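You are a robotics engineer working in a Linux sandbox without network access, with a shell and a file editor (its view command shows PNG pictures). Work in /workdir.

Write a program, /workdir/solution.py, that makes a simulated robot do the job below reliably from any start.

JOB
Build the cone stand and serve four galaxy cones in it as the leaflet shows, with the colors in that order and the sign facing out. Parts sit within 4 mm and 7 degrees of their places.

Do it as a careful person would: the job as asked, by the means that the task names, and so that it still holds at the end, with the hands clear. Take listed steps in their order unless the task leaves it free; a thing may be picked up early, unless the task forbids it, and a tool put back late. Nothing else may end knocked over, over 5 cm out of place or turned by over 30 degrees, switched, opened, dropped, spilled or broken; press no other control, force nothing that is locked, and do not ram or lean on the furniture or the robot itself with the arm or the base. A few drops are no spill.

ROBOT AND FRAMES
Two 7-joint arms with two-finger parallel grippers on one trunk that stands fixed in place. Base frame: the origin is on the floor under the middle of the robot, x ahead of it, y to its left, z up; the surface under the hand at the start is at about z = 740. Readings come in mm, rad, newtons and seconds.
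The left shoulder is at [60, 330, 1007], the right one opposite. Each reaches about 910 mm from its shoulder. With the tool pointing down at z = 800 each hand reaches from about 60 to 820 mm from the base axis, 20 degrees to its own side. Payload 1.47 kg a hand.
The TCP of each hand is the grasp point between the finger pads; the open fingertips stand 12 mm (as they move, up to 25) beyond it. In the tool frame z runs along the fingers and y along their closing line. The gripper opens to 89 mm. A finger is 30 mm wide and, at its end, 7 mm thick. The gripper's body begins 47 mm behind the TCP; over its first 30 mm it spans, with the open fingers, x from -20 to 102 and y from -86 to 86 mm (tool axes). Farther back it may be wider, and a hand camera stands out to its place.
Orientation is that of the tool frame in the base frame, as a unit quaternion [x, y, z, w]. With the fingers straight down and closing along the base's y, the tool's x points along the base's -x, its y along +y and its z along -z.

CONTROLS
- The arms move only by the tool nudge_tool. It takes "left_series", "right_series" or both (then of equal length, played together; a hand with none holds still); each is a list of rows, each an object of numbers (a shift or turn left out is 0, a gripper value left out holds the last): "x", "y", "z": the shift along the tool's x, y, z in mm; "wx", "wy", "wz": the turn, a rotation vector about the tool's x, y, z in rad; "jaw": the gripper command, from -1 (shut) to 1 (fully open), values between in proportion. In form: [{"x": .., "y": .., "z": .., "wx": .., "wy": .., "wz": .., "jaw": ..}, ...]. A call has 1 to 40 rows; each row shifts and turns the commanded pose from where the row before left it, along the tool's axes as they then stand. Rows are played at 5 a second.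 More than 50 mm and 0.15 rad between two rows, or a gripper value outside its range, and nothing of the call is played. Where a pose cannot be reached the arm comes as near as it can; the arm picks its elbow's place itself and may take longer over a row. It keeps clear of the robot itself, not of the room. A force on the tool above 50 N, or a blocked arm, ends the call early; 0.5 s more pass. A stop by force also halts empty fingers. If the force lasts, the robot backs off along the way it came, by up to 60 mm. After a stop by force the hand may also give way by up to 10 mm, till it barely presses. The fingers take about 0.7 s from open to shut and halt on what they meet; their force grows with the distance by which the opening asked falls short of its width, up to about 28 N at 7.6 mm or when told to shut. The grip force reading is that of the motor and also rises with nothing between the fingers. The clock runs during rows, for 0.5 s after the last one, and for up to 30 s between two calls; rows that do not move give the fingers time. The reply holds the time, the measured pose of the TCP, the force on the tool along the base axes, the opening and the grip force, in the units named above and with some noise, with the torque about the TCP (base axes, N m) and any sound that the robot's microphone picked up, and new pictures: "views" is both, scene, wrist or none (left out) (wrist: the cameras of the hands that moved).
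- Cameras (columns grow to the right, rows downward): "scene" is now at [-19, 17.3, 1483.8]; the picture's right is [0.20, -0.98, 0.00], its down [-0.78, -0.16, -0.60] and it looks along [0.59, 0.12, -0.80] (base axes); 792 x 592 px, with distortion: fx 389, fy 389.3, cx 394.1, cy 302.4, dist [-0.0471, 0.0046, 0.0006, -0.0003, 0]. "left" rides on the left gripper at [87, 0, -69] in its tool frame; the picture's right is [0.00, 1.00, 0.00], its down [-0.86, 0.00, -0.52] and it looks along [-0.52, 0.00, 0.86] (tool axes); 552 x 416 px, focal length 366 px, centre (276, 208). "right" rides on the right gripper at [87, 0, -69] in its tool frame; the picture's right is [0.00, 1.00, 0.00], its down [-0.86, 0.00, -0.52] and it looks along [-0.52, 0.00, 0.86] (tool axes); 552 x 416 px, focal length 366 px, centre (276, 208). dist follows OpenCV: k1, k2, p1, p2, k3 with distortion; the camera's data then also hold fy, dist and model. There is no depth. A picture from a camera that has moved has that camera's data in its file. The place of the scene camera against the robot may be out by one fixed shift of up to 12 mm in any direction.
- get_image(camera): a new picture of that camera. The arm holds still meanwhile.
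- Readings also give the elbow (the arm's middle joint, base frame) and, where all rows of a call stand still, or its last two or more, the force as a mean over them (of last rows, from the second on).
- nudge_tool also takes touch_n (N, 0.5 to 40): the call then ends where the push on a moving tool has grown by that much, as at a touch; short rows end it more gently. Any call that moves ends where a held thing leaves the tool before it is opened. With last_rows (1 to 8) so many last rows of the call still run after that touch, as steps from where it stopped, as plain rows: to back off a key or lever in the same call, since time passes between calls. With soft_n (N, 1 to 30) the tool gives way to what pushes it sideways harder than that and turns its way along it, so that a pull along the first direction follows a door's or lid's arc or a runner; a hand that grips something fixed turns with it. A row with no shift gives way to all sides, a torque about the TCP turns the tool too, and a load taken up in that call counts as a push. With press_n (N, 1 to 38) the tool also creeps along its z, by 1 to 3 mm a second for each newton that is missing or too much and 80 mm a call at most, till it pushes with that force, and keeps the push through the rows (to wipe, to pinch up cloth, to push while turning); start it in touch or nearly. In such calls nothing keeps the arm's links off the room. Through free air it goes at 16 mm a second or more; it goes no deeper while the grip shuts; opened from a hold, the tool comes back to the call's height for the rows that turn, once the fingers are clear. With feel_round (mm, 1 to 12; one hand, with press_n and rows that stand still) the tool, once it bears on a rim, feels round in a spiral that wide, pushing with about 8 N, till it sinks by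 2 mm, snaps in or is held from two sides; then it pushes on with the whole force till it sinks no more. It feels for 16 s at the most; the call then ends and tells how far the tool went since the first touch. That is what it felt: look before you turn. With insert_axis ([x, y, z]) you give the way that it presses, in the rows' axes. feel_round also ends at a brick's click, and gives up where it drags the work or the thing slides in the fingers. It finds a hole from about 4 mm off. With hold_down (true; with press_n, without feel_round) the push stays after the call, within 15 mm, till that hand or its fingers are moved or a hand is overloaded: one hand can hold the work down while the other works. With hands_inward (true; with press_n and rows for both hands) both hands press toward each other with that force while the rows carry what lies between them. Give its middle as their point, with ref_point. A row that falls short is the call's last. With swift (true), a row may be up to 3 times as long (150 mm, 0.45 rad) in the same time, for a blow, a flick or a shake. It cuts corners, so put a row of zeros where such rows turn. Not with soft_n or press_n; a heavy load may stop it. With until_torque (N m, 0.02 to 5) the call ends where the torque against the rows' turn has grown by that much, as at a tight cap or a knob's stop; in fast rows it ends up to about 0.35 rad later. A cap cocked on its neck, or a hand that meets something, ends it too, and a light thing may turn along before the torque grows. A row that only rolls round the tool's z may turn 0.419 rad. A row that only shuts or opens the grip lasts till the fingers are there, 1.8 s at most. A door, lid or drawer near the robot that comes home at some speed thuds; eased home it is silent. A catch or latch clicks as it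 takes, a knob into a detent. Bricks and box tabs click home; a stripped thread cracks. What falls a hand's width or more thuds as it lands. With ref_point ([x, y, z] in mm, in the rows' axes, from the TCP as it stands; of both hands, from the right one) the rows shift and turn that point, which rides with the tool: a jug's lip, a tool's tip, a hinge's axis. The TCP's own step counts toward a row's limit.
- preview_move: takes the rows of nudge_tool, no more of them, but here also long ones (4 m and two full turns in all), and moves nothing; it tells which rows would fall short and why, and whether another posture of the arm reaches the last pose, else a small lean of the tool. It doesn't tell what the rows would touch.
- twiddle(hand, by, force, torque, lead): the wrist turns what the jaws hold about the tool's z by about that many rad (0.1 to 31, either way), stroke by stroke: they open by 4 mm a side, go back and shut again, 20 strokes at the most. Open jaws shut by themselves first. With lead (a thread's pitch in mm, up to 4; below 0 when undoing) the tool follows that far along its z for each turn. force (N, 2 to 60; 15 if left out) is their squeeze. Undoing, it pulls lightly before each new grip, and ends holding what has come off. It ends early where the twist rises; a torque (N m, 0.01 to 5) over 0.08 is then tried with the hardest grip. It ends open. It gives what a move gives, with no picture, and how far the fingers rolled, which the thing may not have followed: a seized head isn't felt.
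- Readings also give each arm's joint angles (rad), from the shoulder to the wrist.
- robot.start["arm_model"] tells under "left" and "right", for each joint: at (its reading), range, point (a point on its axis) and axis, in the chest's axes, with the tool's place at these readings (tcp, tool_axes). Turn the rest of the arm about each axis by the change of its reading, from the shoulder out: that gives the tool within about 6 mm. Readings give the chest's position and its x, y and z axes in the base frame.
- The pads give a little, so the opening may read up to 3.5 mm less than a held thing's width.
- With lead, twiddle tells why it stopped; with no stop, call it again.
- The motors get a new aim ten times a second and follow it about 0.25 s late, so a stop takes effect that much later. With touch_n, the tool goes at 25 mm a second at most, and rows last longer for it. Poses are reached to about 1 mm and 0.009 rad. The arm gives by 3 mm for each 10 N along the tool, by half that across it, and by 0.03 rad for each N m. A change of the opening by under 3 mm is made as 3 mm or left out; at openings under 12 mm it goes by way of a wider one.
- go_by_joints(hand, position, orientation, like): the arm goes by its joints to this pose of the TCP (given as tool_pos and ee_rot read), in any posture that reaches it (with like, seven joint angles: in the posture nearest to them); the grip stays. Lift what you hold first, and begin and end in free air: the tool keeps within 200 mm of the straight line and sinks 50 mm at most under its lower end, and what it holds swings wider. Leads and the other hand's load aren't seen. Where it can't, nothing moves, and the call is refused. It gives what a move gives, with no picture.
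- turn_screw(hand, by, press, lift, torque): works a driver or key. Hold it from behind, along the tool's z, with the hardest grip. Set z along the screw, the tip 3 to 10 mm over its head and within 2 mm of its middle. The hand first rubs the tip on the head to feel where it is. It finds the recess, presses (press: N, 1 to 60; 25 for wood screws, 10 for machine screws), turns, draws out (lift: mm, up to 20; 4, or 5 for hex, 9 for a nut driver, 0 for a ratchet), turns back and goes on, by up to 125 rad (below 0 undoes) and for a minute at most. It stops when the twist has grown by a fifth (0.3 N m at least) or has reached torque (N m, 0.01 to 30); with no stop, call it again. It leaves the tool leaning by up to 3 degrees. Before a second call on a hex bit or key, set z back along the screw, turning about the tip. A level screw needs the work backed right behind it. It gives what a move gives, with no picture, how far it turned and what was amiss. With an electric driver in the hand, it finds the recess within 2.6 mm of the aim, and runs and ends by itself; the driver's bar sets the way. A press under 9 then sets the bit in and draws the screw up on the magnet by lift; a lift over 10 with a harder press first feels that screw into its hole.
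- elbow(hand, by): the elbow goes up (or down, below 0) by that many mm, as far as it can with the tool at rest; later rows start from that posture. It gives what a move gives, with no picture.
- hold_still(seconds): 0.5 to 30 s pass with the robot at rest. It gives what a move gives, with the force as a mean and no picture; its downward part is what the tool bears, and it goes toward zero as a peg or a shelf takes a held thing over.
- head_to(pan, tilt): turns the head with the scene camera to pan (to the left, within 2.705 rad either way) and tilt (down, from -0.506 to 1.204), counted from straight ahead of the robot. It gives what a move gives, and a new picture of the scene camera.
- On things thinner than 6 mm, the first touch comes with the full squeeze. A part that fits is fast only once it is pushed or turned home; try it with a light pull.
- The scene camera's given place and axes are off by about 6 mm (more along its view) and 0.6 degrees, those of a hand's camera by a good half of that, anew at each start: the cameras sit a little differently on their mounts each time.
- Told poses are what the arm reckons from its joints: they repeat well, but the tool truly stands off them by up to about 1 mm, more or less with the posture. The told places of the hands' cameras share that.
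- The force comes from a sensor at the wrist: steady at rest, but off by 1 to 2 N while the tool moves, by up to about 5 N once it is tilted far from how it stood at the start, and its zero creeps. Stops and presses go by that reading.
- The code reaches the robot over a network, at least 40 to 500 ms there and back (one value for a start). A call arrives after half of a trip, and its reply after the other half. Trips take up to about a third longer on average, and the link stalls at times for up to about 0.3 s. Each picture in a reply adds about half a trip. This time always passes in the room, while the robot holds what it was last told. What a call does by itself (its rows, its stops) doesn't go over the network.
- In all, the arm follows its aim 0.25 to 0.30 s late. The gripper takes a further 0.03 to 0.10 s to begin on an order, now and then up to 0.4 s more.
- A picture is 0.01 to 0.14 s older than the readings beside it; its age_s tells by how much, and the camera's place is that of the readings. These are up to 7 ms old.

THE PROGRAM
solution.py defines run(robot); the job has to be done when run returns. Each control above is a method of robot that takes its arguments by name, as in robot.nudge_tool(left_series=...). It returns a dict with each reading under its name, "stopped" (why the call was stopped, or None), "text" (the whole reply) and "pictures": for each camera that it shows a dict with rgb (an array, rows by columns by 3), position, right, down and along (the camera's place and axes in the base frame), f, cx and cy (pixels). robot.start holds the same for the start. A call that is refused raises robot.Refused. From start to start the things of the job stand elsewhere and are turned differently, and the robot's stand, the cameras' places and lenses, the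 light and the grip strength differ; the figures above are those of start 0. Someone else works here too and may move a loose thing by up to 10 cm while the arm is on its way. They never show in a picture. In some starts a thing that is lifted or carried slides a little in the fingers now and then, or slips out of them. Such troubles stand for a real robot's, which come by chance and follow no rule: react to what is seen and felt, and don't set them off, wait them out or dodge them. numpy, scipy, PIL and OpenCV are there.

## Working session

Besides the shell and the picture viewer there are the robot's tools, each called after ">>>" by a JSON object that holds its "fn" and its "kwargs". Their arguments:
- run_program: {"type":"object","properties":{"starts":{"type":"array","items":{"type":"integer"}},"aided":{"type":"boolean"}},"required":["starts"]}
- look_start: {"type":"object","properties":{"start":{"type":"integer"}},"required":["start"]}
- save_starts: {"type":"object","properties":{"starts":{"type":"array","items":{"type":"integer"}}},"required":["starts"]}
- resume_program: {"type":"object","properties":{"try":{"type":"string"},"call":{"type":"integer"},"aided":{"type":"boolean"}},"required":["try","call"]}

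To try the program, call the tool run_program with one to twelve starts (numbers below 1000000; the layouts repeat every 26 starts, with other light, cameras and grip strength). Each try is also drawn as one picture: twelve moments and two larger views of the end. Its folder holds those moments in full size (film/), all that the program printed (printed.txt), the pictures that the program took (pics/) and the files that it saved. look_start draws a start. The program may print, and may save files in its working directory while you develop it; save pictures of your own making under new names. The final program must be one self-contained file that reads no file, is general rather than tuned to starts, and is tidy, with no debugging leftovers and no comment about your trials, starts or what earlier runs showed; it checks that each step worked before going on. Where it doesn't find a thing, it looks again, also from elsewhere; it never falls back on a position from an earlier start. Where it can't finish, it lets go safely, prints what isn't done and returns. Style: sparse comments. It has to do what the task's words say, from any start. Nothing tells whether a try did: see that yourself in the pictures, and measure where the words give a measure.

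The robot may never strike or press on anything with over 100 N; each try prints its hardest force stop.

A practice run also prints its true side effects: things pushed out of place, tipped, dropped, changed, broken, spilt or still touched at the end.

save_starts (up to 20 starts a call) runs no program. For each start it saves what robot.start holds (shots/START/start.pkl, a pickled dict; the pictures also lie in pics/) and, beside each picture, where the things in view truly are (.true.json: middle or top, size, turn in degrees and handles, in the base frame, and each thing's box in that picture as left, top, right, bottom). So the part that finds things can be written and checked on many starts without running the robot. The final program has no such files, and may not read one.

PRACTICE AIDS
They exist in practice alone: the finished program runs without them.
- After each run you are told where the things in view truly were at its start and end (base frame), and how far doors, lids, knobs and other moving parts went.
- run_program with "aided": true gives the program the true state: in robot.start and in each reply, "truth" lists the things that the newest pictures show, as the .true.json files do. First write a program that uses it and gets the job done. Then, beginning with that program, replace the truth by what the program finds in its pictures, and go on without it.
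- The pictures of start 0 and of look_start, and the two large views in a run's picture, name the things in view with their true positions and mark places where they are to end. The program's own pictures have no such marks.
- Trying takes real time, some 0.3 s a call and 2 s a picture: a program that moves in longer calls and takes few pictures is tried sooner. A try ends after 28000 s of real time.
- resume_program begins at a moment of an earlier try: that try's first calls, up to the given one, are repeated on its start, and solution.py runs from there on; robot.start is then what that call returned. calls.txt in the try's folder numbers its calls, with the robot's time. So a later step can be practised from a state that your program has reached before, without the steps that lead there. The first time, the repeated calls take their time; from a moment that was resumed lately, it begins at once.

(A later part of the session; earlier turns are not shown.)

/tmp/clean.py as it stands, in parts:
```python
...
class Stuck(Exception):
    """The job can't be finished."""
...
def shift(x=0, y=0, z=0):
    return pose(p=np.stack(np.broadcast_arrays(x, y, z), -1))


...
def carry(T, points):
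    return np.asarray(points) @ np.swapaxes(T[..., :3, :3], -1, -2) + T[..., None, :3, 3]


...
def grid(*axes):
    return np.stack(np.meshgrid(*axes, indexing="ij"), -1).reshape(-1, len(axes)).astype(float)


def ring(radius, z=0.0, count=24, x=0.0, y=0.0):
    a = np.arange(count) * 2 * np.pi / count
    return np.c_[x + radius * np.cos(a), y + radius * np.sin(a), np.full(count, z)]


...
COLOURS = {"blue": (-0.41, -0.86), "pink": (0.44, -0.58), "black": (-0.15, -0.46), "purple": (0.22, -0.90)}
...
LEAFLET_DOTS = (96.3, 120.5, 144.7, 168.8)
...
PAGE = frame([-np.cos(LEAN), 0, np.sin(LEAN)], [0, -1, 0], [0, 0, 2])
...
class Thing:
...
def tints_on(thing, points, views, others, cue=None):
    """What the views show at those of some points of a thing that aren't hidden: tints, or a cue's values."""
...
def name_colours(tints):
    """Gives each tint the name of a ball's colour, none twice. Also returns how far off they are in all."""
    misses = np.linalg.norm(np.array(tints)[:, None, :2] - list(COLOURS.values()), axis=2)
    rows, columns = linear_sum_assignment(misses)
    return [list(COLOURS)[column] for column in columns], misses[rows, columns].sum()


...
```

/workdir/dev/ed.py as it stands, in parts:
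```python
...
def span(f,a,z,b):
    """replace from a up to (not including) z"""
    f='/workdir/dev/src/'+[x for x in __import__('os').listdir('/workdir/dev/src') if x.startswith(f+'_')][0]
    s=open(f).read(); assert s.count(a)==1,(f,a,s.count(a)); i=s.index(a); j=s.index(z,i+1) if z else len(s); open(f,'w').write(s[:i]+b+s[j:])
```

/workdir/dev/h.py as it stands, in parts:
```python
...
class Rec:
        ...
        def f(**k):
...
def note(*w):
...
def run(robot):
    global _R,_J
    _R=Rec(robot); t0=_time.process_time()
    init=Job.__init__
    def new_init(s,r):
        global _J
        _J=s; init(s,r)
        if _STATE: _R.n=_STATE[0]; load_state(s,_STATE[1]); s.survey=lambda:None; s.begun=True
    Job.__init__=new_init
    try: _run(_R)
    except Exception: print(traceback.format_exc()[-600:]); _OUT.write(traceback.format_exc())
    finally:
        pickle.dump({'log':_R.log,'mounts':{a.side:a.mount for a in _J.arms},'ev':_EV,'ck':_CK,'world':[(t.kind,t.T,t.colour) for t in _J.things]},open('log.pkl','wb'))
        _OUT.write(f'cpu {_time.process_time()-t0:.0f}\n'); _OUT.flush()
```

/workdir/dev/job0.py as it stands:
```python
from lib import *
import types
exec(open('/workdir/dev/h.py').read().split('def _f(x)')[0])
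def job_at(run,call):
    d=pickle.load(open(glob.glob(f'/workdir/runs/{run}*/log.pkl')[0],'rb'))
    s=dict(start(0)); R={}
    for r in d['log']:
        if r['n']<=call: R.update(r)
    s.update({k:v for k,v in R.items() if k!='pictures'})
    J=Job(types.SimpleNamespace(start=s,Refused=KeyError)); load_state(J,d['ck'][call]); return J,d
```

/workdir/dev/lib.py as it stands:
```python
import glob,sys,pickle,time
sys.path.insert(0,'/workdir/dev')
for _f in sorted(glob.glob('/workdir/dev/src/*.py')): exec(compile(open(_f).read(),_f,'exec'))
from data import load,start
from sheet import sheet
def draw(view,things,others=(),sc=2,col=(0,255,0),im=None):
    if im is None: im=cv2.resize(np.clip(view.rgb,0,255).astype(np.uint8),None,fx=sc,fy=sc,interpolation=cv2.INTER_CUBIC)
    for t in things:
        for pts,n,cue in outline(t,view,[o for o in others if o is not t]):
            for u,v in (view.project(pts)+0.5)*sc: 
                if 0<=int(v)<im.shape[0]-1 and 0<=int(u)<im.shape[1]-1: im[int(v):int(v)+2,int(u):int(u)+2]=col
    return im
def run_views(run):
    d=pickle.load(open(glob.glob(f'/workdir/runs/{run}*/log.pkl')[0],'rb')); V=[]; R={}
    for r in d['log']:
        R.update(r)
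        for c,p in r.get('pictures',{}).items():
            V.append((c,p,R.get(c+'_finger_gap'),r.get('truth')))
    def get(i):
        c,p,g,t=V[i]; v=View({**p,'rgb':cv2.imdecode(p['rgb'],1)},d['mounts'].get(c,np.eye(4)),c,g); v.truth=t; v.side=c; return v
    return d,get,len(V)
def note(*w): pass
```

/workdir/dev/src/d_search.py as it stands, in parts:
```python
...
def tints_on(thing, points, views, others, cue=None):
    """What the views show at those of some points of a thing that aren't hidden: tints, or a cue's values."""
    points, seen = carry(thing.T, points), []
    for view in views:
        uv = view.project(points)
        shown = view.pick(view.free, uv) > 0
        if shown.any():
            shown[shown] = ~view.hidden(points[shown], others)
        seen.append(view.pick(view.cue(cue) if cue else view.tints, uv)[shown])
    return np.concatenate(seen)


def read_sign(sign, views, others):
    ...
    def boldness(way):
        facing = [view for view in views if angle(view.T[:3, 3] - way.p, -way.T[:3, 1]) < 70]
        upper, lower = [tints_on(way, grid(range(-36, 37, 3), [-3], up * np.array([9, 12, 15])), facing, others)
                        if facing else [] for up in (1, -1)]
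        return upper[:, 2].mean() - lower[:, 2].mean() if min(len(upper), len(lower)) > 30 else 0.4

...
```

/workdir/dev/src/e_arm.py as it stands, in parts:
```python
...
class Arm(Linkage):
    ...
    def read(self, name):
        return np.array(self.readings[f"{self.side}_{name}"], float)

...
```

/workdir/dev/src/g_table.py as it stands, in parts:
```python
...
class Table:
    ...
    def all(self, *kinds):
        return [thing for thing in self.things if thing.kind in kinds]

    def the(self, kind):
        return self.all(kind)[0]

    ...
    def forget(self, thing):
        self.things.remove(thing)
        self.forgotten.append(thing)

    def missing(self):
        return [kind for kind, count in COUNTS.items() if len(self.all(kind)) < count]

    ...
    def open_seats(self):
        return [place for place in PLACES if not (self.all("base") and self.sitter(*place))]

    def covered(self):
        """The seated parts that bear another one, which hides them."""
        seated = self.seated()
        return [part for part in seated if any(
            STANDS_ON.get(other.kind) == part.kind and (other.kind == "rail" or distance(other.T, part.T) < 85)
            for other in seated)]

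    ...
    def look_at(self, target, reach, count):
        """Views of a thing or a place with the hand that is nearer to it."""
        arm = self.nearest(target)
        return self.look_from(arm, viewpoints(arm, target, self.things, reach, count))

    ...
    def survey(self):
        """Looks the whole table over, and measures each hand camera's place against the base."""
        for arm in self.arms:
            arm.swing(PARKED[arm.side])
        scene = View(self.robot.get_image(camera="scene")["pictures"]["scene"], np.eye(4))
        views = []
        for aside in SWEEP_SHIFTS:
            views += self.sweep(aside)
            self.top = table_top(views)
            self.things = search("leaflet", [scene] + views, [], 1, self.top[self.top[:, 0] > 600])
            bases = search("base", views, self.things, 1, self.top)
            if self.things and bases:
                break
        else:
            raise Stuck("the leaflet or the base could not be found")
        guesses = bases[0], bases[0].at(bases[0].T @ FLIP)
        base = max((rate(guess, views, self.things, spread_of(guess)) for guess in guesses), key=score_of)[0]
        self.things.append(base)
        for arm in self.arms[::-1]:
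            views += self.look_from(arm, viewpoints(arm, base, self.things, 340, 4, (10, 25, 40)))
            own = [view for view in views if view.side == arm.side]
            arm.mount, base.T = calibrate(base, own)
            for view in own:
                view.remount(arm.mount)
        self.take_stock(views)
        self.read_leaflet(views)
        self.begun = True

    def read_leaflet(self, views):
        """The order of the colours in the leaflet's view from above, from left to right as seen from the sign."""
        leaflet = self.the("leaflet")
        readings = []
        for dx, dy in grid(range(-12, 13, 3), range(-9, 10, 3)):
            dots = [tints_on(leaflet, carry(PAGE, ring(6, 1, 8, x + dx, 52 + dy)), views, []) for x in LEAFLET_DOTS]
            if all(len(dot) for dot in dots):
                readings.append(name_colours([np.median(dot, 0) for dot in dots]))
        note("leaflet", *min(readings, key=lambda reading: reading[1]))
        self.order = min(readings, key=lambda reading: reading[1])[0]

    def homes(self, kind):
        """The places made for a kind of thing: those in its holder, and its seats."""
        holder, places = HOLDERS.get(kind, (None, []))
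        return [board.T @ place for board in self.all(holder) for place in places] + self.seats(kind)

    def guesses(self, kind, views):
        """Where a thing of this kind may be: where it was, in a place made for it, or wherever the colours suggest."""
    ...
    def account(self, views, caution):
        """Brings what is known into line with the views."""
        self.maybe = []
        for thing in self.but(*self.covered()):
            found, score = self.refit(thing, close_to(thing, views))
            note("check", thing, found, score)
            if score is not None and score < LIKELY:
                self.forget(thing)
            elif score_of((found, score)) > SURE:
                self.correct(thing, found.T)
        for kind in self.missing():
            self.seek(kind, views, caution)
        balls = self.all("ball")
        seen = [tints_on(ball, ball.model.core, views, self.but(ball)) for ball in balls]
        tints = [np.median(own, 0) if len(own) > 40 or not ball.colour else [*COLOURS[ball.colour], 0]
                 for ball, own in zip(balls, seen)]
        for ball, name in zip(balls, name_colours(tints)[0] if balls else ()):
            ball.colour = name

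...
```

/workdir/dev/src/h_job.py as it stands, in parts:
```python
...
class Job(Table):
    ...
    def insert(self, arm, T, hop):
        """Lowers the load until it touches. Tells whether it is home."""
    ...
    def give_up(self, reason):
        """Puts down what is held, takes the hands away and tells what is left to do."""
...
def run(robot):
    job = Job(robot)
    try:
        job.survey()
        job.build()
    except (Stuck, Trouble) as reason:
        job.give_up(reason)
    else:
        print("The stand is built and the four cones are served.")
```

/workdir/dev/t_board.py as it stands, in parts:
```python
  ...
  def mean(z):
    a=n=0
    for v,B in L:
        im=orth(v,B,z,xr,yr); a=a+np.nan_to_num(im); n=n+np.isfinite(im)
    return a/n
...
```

```bash
cd /workdir/dev; export OMP_NUM_THREADS=1 OPENBLAS_NUM_THREADS=1; grep -h "\] leaflet \[" ../runs/0[2-4]*/notes.txt | sed 's/.*leaflet //' | sort | awk '{c[$1$2$3$4]++; v=v" "$5} END{for(k in c) print k,c[k]; print v}'; cat t_lost.py; cat t_replay.py
```

```text
['blue','pink','black','purple'] 48
 0.42 0.43 0.45 0.48 0.49 0.50 0.50 0.51 0.51 0.51 0.51 0.51 0.51 0.51 0.52 0.52 0.52 0.52 0.52 0.52 0.53 0.53 0.53 0.53 0.53 0.54 0.54 0.54 0.54 0.55 0.55 0.56 0.56 0.56 0.56 0.57 0.57 0.58 0.58 0.58 0.59 0.60 0.61 0.62 0.63 0.65 0.69 0.69
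"""replays take_stock's first account after each lost load: t_lost.py RUN..."""
from job0 import *
import lib,re,multiprocessing as mp
def cases(run):
    out=[]
    for f in sorted(glob.glob(f'/workdir/runs/{run}*/notes.txt')):
        name=f.split('/')[-2]; L=open(f).read().splitlines()
        for i,l in enumerate(L):
            m=re.match(r'\[(\d+) p(\d+) .*trouble the (\w+ )?(\w+) is no longer in the',l)
            if m and i+1<len(L) and ' step' in L[i+1]: out.append((name,int(m[1]),int(m[2]),m[4]))
    return out
def one(c):
    name,call,p,kind=c
    J,d=job_at(name,call); _,get,n=run_views(name); V=[get(i) for i in range(p+1,min(p+4,n))]
    if not V: return f'{c} no views'
    L=[]; g=Job.seek.__globals__; g['note']=lambda *w:L.append(w); t0=time.time(); old=J.all(kind)
    J.account(V,1); new=[t for t in J.all(kind) if t not in old]
    nm={'cone':'waffle','ball':'ice'}.get(kind,kind); tr=[x for v in V for x in v.truth or [] if nm in x['name'] and all(np.linalg.norm(o.p-x['centre'])>12 for o in old)]
    s=f'{name} {call} p{p} {kind} {time.time()-t0:.0f}s true {[(x["centre"],x["tilt"]) for x in tr[:1]]} '
    s+=' '.join(f'FOUND {t.p.round().tolist()} t{angle(t.axis,UP):.0f}' for t in new)+' | '+' '.join(f'{w[1].p.round().astype(int).tolist()}{w[-1]:.2f}o{w[2]}' for w in L if w[0]=='seek' and w[-1]>0.45 and w[1].kind==kind)
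    return s
if __name__=='__main__':
    C=[c for r in sys.argv[1:] for c in cases(r)]
    for s in mp.Pool(2).imap(one,C): print(s,flush=True)
"""replays the survey's first stocktaking on the pictures of runs: t_replay.py RUNDIRPREFIX..."""
from lib import *
import types,multiprocessing as mp
def survey(name):
    d,get,n=run_views(name); V=[get(i) for i in range(22)]; J=Job(types.SimpleNamespace(start=start(0),Refused=KeyError)); L=[]
    Job.seek.__globals__['note']=lambda *w:L.append(w); scene,V=V[0],V[1:]
    J.top=table_top(V[:13]); J.things=search("leaflet",[scene]+V[:13],[],1,J.top[J.top[:,0]>600]); b=search("base",V[:13],J.things,1,J.top)[0]
    J.things.append(max((rate(g,V,J.things,spread_of(g)) for g in (b,b.at(b.T@FLIP))),key=score_of)[0])
    return J,V,L,list({(t['name'],tuple(t['centre'])):t for r in d['log'][:76] for t in r.get('truth',[])}.values())
def one(name):
    t0=time.time(); J,V,L,T=survey(name); J.account(V,1); out=f'{name} {time.time()-t0:.0f}s miss{J.missing()} maybe{[t.kind for t in J.maybe if t.kind in J.missing()]}'; last=None
    for w in L:
        if w[0]!='seek' or w[1] not in J.things: continue
        t=w[1]; nm={'cone':'waffle','ball':f'{t.colour} ice','base':'stand base'}.get(t.kind,t.kind)
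        e=min([np.linalg.norm(t.p-x['centre']) for x in T if nm in x['name']],default=0)
        if w[-1]<0.7 or (e>3.5 and t.kind!='wafer'): out+=f' {t.kind}{w[-1]*100:.0f}'+(f'!{e:.0f}' if e>3.5 and t.kind!='wafer' else '')
    return out
if __name__=='__main__':
    names=[f.split('/')[-2] for a in sys.argv[1:] for f in sorted(glob.glob(f'/workdir/runs/{a}*/log.pkl'))]
    for o in mp.Pool(2).imap(one,names): print(o,flush=True)
```

```bash
cd /workdir/dev; export OMP_NUM_THREADS=1 OPENBLAS_NUM_THREADS=1; cat > e4.py <<'E'
import sys; sys.path.insert(0,'/workdir/dev'); from ed import *
sub('d','points, seen = carry(thing.T, points), []','points, seen = carry(thing.T, points), [np.zeros(0 if cue else (0, 3))]')
sub('d','''        upper, lower = [tints_on(way, grid(range(-36, 37, 3), [-3], up * np.array([9, 12, 15])), facing, others)
                        if facing else [] for up in (1, -1)]''','''        upper, lower = [tints_on(way, grid(range(-36, 37, 3), [-3], up * np.array([9, 12, 15])), facing, others)
                        for up in (1, -1)]''')
sub('g','''        tints = [np.median(own, 0) if len(own) > 40 or not ball.colour else [*COLOURS[ball.colour], 0]
''','''        tints = [np.median(own, 0) if len(own) > 40 * bool(ball.colour) else [*COLOURS.get(ball.colour, (0, 0)), 0]
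''')
span('g','    def read_leaflet(self, views):','    def homes(','''    def read_leaflet(self, views):
        """The order of the colours in the leaflet's view from above, from left to right as seen from the sign."""
        leaflet = self.the("leaflet")
        for tolerance in (0.8, 1.2):
            readings = []
            for dx, dy in grid(range(-12, 13, 3), range(-9, 10, 3)):
                dots = [tints_on(leaflet, carry(PAGE, ring(6, 1, 8, x + dx, 52 + dy)), views, []) for x in LEAFLET_DOTS]
                if all(len(dot) for dot in dots):
                    readings.append(name_colours([np.median(dot, 0) for dot in dots]))
            order, miss = min(readings, key=lambda reading: reading[1], default=(None, np.inf))
            note("leaflet", order, miss)
            if miss < tolerance:
                return order
            views = self.look_at(Thing("ball", leaflet.T @ PAGE @ shift(np.mean(LEAFLET_DOTS), 52, 25)), 280, 3)
        raise Stuck("the colours in the leaflet could not be read")

''')
sub('g','        self.read_leaflet(views)\n        self.begun = True','        self.order, self.begun = self.read_leaflet(views), True')
sub('h','    except (Stuck, Trouble) as reason:\n        job.give_up','    except Exception as reason:\n        job.give_up')
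E
python3 e4.py; python3 - <<'E'
s=open('/workdir/dev/h.py').read()
if 'give_up' not in s:
    s=s.replace("    Job.__init__=new_init\n","    Job.__init__=new_init\n    gu=Job.give_up\n    def give_up(s,r):\n        if not isinstance(r,(Stuck,Trouble)): raise r\n        gu(s,r)\n    Job.give_up=give_up\n")
    open('/workdir/dev/h.py','w').write(s)
E
cat > t_fuzz.py <<'E'
"""account() and planning on random checkpoints with random views: looks for crashes"""
from job0 import *
import traceback
rng=np.random.default_rng(int(sys.argv[1])); runs=[f.split('/')[-2] for a in ('041','043','044','045','047') for f in glob.glob(f'/workdir/runs/{a}*/log.pkl')]; t0=time.time(); k=0
while time.time()-t0<float(sys.argv[2]):
    name=runs[rng.integers(len(runs))]; d,get,n=run_views(name); calls=list(d['ck'])
    for _ in range(3):
        call=calls[rng.integers(len(calls))]; J,_=job_at(name,call); p=sum(bool(r.get('pictures')) for r in d['log'] if r['n']<=call)
        V=[get(int(i)) for i in np.unique(np.clip(p+rng.integers(-12,4,rng.integers(0,5)),1,n-1))]
        for _ in range(rng.integers(1,3)):
            t=J.things[rng.integers(len(J.things))]
            if rng.uniform()<0.5: J.forget(t)
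            else: J.things.remove(t)
        try: J.account(V,rng.choice([1,0.6,0.2])); J.open_seats(); J.covered(); k+=1
        except Exception: print(name,call,len(V),J.missing(),''.join(traceback.format_exc().splitlines(True)[-7:]),flush=True)
print('done',k)
E
(timeout 400 python3 t_fuzz.py 1 240 > /tmp/f1.txt 2>&1 &) ; timeout 400 python3 t_fuzz.py 2 240 > /tmp/f2.txt 2>&1; sleep 20; cat /tmp/f1.txt /tmp/f2.txt | cut -c1-160 | head -70
```

```text
043_start226 824 0 ['wafer', 'cone', 'pillar']   File "/workdir/dev/src/g_table.py", line 207, in guesses
    for thing in search(kind, views, self.all("leaflet", kind, *masked), count, spots)]
                 ~~~~~~^^^^^^^^^^^^^^^^^^^^^^^^^^^^^^^^^^^^^^^^^^^^^^^^^^^^^^^^^^^^^^^
  File "/workdir/dev/src/d_search.py", line 101, in search
    poses.append((pose(p=seeds)[:, None] @ ways[ways[:, 2, 3].round() == level]).reshape(-1, 4, 4))
                  ~~~~~~~~~~~~~~~~~~~~~~~^~~~~~~~~~~~~~~~~~~~~~~~~~~~~~~~~~~~~~
ValueError: operands could not be broadcast together with remapped shapes [original->remapped]: (0,1,34561,4,4)->(0,1,34561,newaxis,newaxis) (18,4,4)->(18,newax

047_start267 156 0 ['base']   File "/workdir/dev/src/g_table.py", line 207, in guesses
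    for thing in search(kind, views, self.all("leaflet", kind, *masked), count, spots)]
                 ~~~~~~^^^^^^^^^^^^^^^^^^^^^^^^^^^^^^^^^^^^^^^^^^^^^^^^^^^^^^^^^^^^^^^
  File "/workdir/dev/src/d_search.py", line 101, in search
    poses.append((pose(p=seeds)[:, None] @ ways[ways[:, 2, 3].round() == level]).reshape(-1, 4, 4))
                  ~~~~~~~~~~~~~~~~~~~~~~~^~~~~~~~~~~~~~~~~~~~~~~~~~~~~~~~~~~~~~
ValueError: operands could not be broadcast together with remapped shapes [original->remapped]: (0,1,8547,4,4)->(0,1,8547,newaxis,newaxis) (36,4,4)->(36,newaxis

047_start267 156 0 ['rail', 'cone']   File "/workdir/dev/src/g_table.py", line 207, in guesses
    for thing in search(kind, views, self.all("leaflet", kind, *masked), count, spots)]
                 ~~~~~~^^^^^^^^^^^^^^^^^^^^^^^^^^^^^^^^^^^^^^^^^^^^^^^^^^^^^^^^^^^^^^^
  File "/workdir/dev/src/d_search.py", line 101, in search
    poses.append((pose(p=seeds)[:, None] @ ways[ways[:, 2, 3].round() == level]).reshape(-1, 4, 4))
                  ~~~~~~~~~~~~~~~~~~~~~~~^~~~~~~~~~~~~~~~~~~~~~~~~~~~~~~~~~~~~~
ValueError: operands could not be broadcast together with remapped shapes [original->remapped]: (0,1,8692,4,4)->(0,1,8692,newaxis,newaxis) (45,4,4)->(45,newaxis

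047_start276 661 0 ['cone']   File "/workdir/dev/src/g_table.py", line 207, in guesses
    for thing in search(kind, views, self.all("leaflet", kind, *masked), count, spots)]
                 ~~~~~~^^^^^^^^^^^^^^^^^^^^^^^^^^^^^^^^^^^^^^^^^^^^^^^^^^^^^^^^^^^^^^^
  File "/workdir/dev/src/d_search.py", line 101, in search
    poses.append((pose(p=seeds)[:, None] @ ways[ways[:, 2, 3].round() == level]).reshape(-1, 4, 4))
                  ~~~~~~~~~~~~~~~~~~~~~~~^~~~~~~~~~~~~~~~~~~~~~~~~~~~~~~~~~~~~~
ValueError: operands could not be broadcast together with remapped shapes [original->remapped]: (0,1,38094,4,4)->(0,1,38094,newaxis,newaxis) (24,4,4)->(24,newax

041_start136 485 0 ['pillar']   File "/workdir/dev/src/g_table.py", line 207, in guesses
    for thing in search(kind, views, self.all("leaflet", kind, *masked), count, spots)]
                 ~~~~~~^^^^^^^^^^^^^^^^^^^^^^^^^^^^^^^^^^^^^^^^^^^^^^^^^^^^^^^^^^^^^^^
  File "/workdir/dev/src/d_search.py", line 101, in search
    poses.append((pose(p=seeds)[:, None] @ ways[ways[:, 2, 3].round() == level]).reshape(-1, 4, 4))
                  ~~~~~~~~~~~~~~~~~~~~~~~^~~~~~~~~~~~~~~~~~~~~~~~~~~~~~~~~~~~~~
ValueError: operands could not be broadcast together with remapped shapes [original->remapped]: (0,1,35101,4,4)->(0,1,35101,newaxis,newaxis) (12,4,4)->(12,newax

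045_start261 498 0 ['topping board', 'ball']   File "/workdir/dev/src/g_table.py", line 207, in guesses
    for thing in search(kind, views, self.all("leaflet", kind, *masked), count, spots)]
                 ~~~~~~^^^^^^^^^^^^^^^^^^^^^^^^^^^^^^^^^^^^^^^^^^^^^^^^^^^^^^^^^^^^^^^
  File "/workdir/dev/src/d_search.py", line 101, in search
    poses.append((pose(p=seeds)[:, None] @ ways[ways[:, 2, 3].round() == level]).reshape(-1, 4, 4))
                  ~~~~~~~~~~~~~~~~~~~~~~~^~~~~~~~~~~~~~~~~~~~~~~~~~~~~~~~~~~~~~
ValueError: operands could not be broadcast together with remapped shapes [original->remapped]: (0,1,9120,4,4)->(0,1,9120,newaxis,newaxis) (36,4,4)->(36,newaxis

044_start219 586 0 ['leaflet', 'pillar']   File "/workdir/dev/src/g_table.py", line 207, in guesses
    for thing in search(kind, views, self.all("leaflet", kind, *masked), count, spots)]
                 ~~~~~~^^^^^^^^^^^^^^^^^^^^^^^^^^^^^^^^^^^^^^^^^^^^^^^^^^^^^^^^^^^^^^^
  File "/workdir/dev/src/d_search.py", line 101, in search
    poses.append((pose(p=seeds)[:, None] @ ways[ways[:, 2, 3].round() == level]).reshape(-1, 4, 4))
                  ~~~~~~~~~~~~~~~~~~~~~~~^~~~~~~~~~~~~~~~~~~~~~~~~~~~~~~~~~~~~~
ValueError: operands could not be broadcast together with remapped shapes [original->remapped]: (0,1,9120,4,4)->(0,1,9120,newaxis,newaxis) (21,4,4)->(21,newaxis

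043_start211 551 0 ['wafer', 'cone']   File "/workdir/dev/src/g_table.py", line 207, in guesses
    for thing in search(kind, views, self.all("leaflet", kind, *masked), count, spots)]
                 ~~~~~~^^^^^^^^^^^^^^^^^^^^^^^^^^^^^^^^^^^^^^^^^^^^^^^^^^^^^^^^^^^^^^^
  File "/workdir/dev/src/d_search.py", line 101, in search
    poses.append((pose(p=seeds)[:, None] @ ways[ways[:, 2, 3].round() == level]).reshape(-1, 4, 4))
                  ~~~~~~~~~~~~~~~~~~~~~~~^~~~~~~~~~~~~~~~~~~~~~~~~~~~~~~~~~~~~~
ValueError: operands could not be broadcast together with remapped shapes [original->remapped]: (0,1,38401,4,4)->(0,1,38401,newaxis,newaxis) (18,4,4)->(18,newax

047_start276 766 0 ['ball', 'cone']   File "/workdir/dev/src/g_table.py", line 207, in guesses
    for thing in search(kind, views, self.all("leaflet", kind, *masked), count, spots)]
                 ~~~~~~^^^^^^^^^^^^^^^^^^^^^^^^^^^^^^^^^^^^^^^^^^^^^^^^^^^^^^^^^^^^^^^
  File "/workdir/dev/src/d_search.py", line 101, in search
    poses.append((pose(p=seeds)[:, None] @ ways[ways[:, 2, 3].round() == level]).reshape(-1, 4, 4))
                  ~~~~~~~~~~~~~~~~~~~~~~~^~~~~~~~~~~~~~~~~~~~~~~~~~~~~~~~~~~~~~
```

```bash
cd /workdir/dev; wc -l src/*.py; grep -v "0 views" /tmp/f1.txt | head -30; echo ----; grep -v "0 views" /tmp/f2.txt | head -30; ps aux | grep t_fuzz | head
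```

```text
   145 src/a_geometry.py
   181 src/b_models.py
   250 src/c_vision.py
   218 src/d_search.py
   268 src/e_arm.py
   270 src/f_grips.py
   275 src/g_table.py
   431 src/h_job.py
  2038 total
043_start226 824 0 ['wafer', 'cone', 'pillar']   File "/workdir/dev/src/g_table.py", line 207, in guesses
    for thing in search(kind, views, self.all("leaflet", kind, *masked), count, spots)]
                 ~~~~~~^^^^^^^^^^^^^^^^^^^^^^^^^^^^^^^^^^^^^^^^^^^^^^^^^^^^^^^^^^^^^^^
  File "/workdir/dev/src/d_search.py", line 101, in search
    poses.append((pose(p=seeds)[:, None] @ ways[ways[:, 2, 3].round() == level]).reshape(-1, 4, 4))
                  ~~~~~~~~~~~~~~~~~~~~~~~^~~~~~~~~~~~~~~~~~~~~~~~~~~~~~~~~~~~~~
ValueError: operands could not be broadcast together with remapped shapes [original->remapped]: (0,1,34561,4,4)->(0,1,34561,newaxis,newaxis) (18,4,4)->(18,newaxis,newaxis)  and requested shape (4,4)

047_start267 156 0 ['base']   File "/workdir/dev/src/g_table.py", line 207, in guesses
    for thing in search(kind, views, self.all("leaflet", kind, *masked), count, spots)]
                 ~~~~~~^^^^^^^^^^^^^^^^^^^^^^^^^^^^^^^^^^^^^^^^^^^^^^^^^^^^^^^^^^^^^^^
  File "/workdir/dev/src/d_search.py", line 101, in search
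    poses.append((pose(p=seeds)[:, None] @ ways[ways[:, 2, 3].round() == level]).reshape(-1, 4, 4))
                  ~~~~~~~~~~~~~~~~~~~~~~~^~~~~~~~~~~~~~~~~~~~~~~~~~~~~~~~~~~~~~
ValueError: operands could not be broadcast together with remapped shapes [original->remapped]: (0,1,8547,4,4)->(0,1,8547,newaxis,newaxis) (36,4,4)->(36,newaxis,newaxis)  and requested shape (4,4)

047_start267 156 0 ['rail', 'cone']   File "/workdir/dev/src/g_table.py", line 207, in guesses
    for thing in search(kind, views, self.all("leaflet", kind, *masked), count, spots)]
                 ~~~~~~^^^^^^^^^^^^^^^^^^^^^^^^^^^^^^^^^^^^^^^^^^^^^^^^^^^^^^^^^^^^^^^
  File "/workdir/dev/src/d_search.py", line 101, in search
    poses.append((pose(p=seeds)[:, None] @ ways[ways[:, 2, 3].round() == level]).reshape(-1, 4, 4))
                  ~~~~~~~~~~~~~~~~~~~~~~~^~~~~~~~~~~~~~~~~~~~~~~~~~~~~~~~~~~~~~
ValueError: operands could not be broadcast together with remapped shapes [original->remapped]: (0,1,8692,4,4)->(0,1,8692,newaxis,newaxis) (45,4,4)->(45,newaxis,newaxis)  and requested shape (4,4)

047_start276 661 0 ['cone']   File "/workdir/dev/src/g_table.py", line 207, in guesses
    for thing in search(kind, views, self.all("leaflet", kind, *masked), count, spots)]
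                 ~~~~~~^^^^^^^^^^^^^^^^^^^^^^^^^^^^^^^^^^^^^^^^^^^^^^^^^^^^^^^^^^^^^^^
  File "/workdir/dev/src/d_search.py", line 101, in search
    poses.append((pose(p=seeds)[:, None] @ ways[ways[:, 2, 3].round() == level]).reshape(-1, 4, 4))
                  ~~~~~~~~~~~~~~~~~~~~~~~^~~~~~~~~~~~~~~~~~~~~~~~~~~~~~~~~~~~~~
----
047_start267 111 0 ['wafer']   File "/workdir/dev/src/g_table.py", line 207, in guesses
    for thing in search(kind, views, self.all("leaflet", kind, *masked), count, spots)]
                 ~~~~~~^^^^^^^^^^^^^^^^^^^^^^^^^^^^^^^^^^^^^^^^^^^^^^^^^^^^^^^^^^^^^^^
  File "/workdir/dev/src/d_search.py", line 101, in search
    poses.append((pose(p=seeds)[:, None] @ ways[ways[:, 2, 3].round() == level]).reshape(-1, 4, 4))
                  ~~~~~~~~~~~~~~~~~~~~~~~^~~~~~~~~~~~~~~~~~~~~~~~~~~~~~~~~~~~~~
ValueError: operands could not be broadcast together with remapped shapes [original->remapped]: (0,1,35354,4,4)->(0,1,35354,newaxis,newaxis) (18,4,4)->(18,newaxis,newaxis)  and requested shape (4,4)

041_start150 254 0 ['ball', 'pillar']   File "/workdir/dev/src/g_table.py", line 207, in guesses
    for thing in search(kind, views, self.all("leaflet", kind, *masked), count, spots)]
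                 ~~~~~~^^^^^^^^^^^^^^^^^^^^^^^^^^^^^^^^^^^^^^^^^^^^^^^^^^^^^^^^^^^^^^^
  File "/workdir/dev/src/d_search.py", line 101, in search
    poses.append((pose(p=seeds)[:, None] @ ways[ways[:, 2, 3].round() == level]).reshape(-1, 4, 4))
                  ~~~~~~~~~~~~~~~~~~~~~~~^~~~~~~~~~~~~~~~~~~~~~~~~~~~~~~~~~~~~~
ValueError: operands could not be broadcast together with remapped shapes [original->remapped]: (0,1,35249,4,4)->(0,1,35249,newaxis,newaxis) (12,4,4)->(12,newaxis,newaxis)  and requested shape (4,4)

047_start272 387 0 ['base', 'wafer']   File "/workdir/dev/src/g_table.py", line 207, in guesses
    for thing in search(kind, views, self.all("leaflet", kind, *masked), count, spots)]
                 ~~~~~~^^^^^^^^^^^^^^^^^^^^^^^^^^^^^^^^^^^^^^^^^^^^^^^^^^^^^^^^^^^^^^^
  File "/workdir/dev/src/d_search.py", line 101, in search
    poses.append((pose(p=seeds)[:, None] @ ways[ways[:, 2, 3].round() == level]).reshape(-1, 4, 4))
                  ~~~~~~~~~~~~~~~~~~~~~~~^~~~~~~~~~~~~~~~~~~~~~~~~~~~~~~~~~~~~~
ValueError: operands could not be broadcast together with remapped shapes [original->remapped]: (0,1,8436,4,4)->(0,1,8436,newaxis,newaxis) (36,4,4)->(36,newaxis,newaxis)  and requested shape (4,4)

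047_start272 250 0 ['wafer', 'cone']   File "/workdir/dev/src/g_table.py", line 207, in guesses
    for thing in search(kind, views, self.all("leaflet", kind, *masked), count, spots)]
                 ~~~~~~^^^^^^^^^^^^^^^^^^^^^^^^^^^^^^^^^^^^^^^^^^^^^^^^^^^^^^^^^^^^^^^
  File "/workdir/dev/src/d_search.py", line 101, in search
    poses.append((pose(p=seeds)[:, None] @ ways[ways[:, 2, 3].round() == level]).reshape(-1, 4, 4))
                  ~~~~~~~~~~~~~~~~~~~~~~~^~~~~~~~~~~~~~~~~~~~~~~~~~~~~~~~~~~~~~
agent    14407  0.0  0.0   4320  2648 ?        S    21:21   0:00 grep t_fuzz
```

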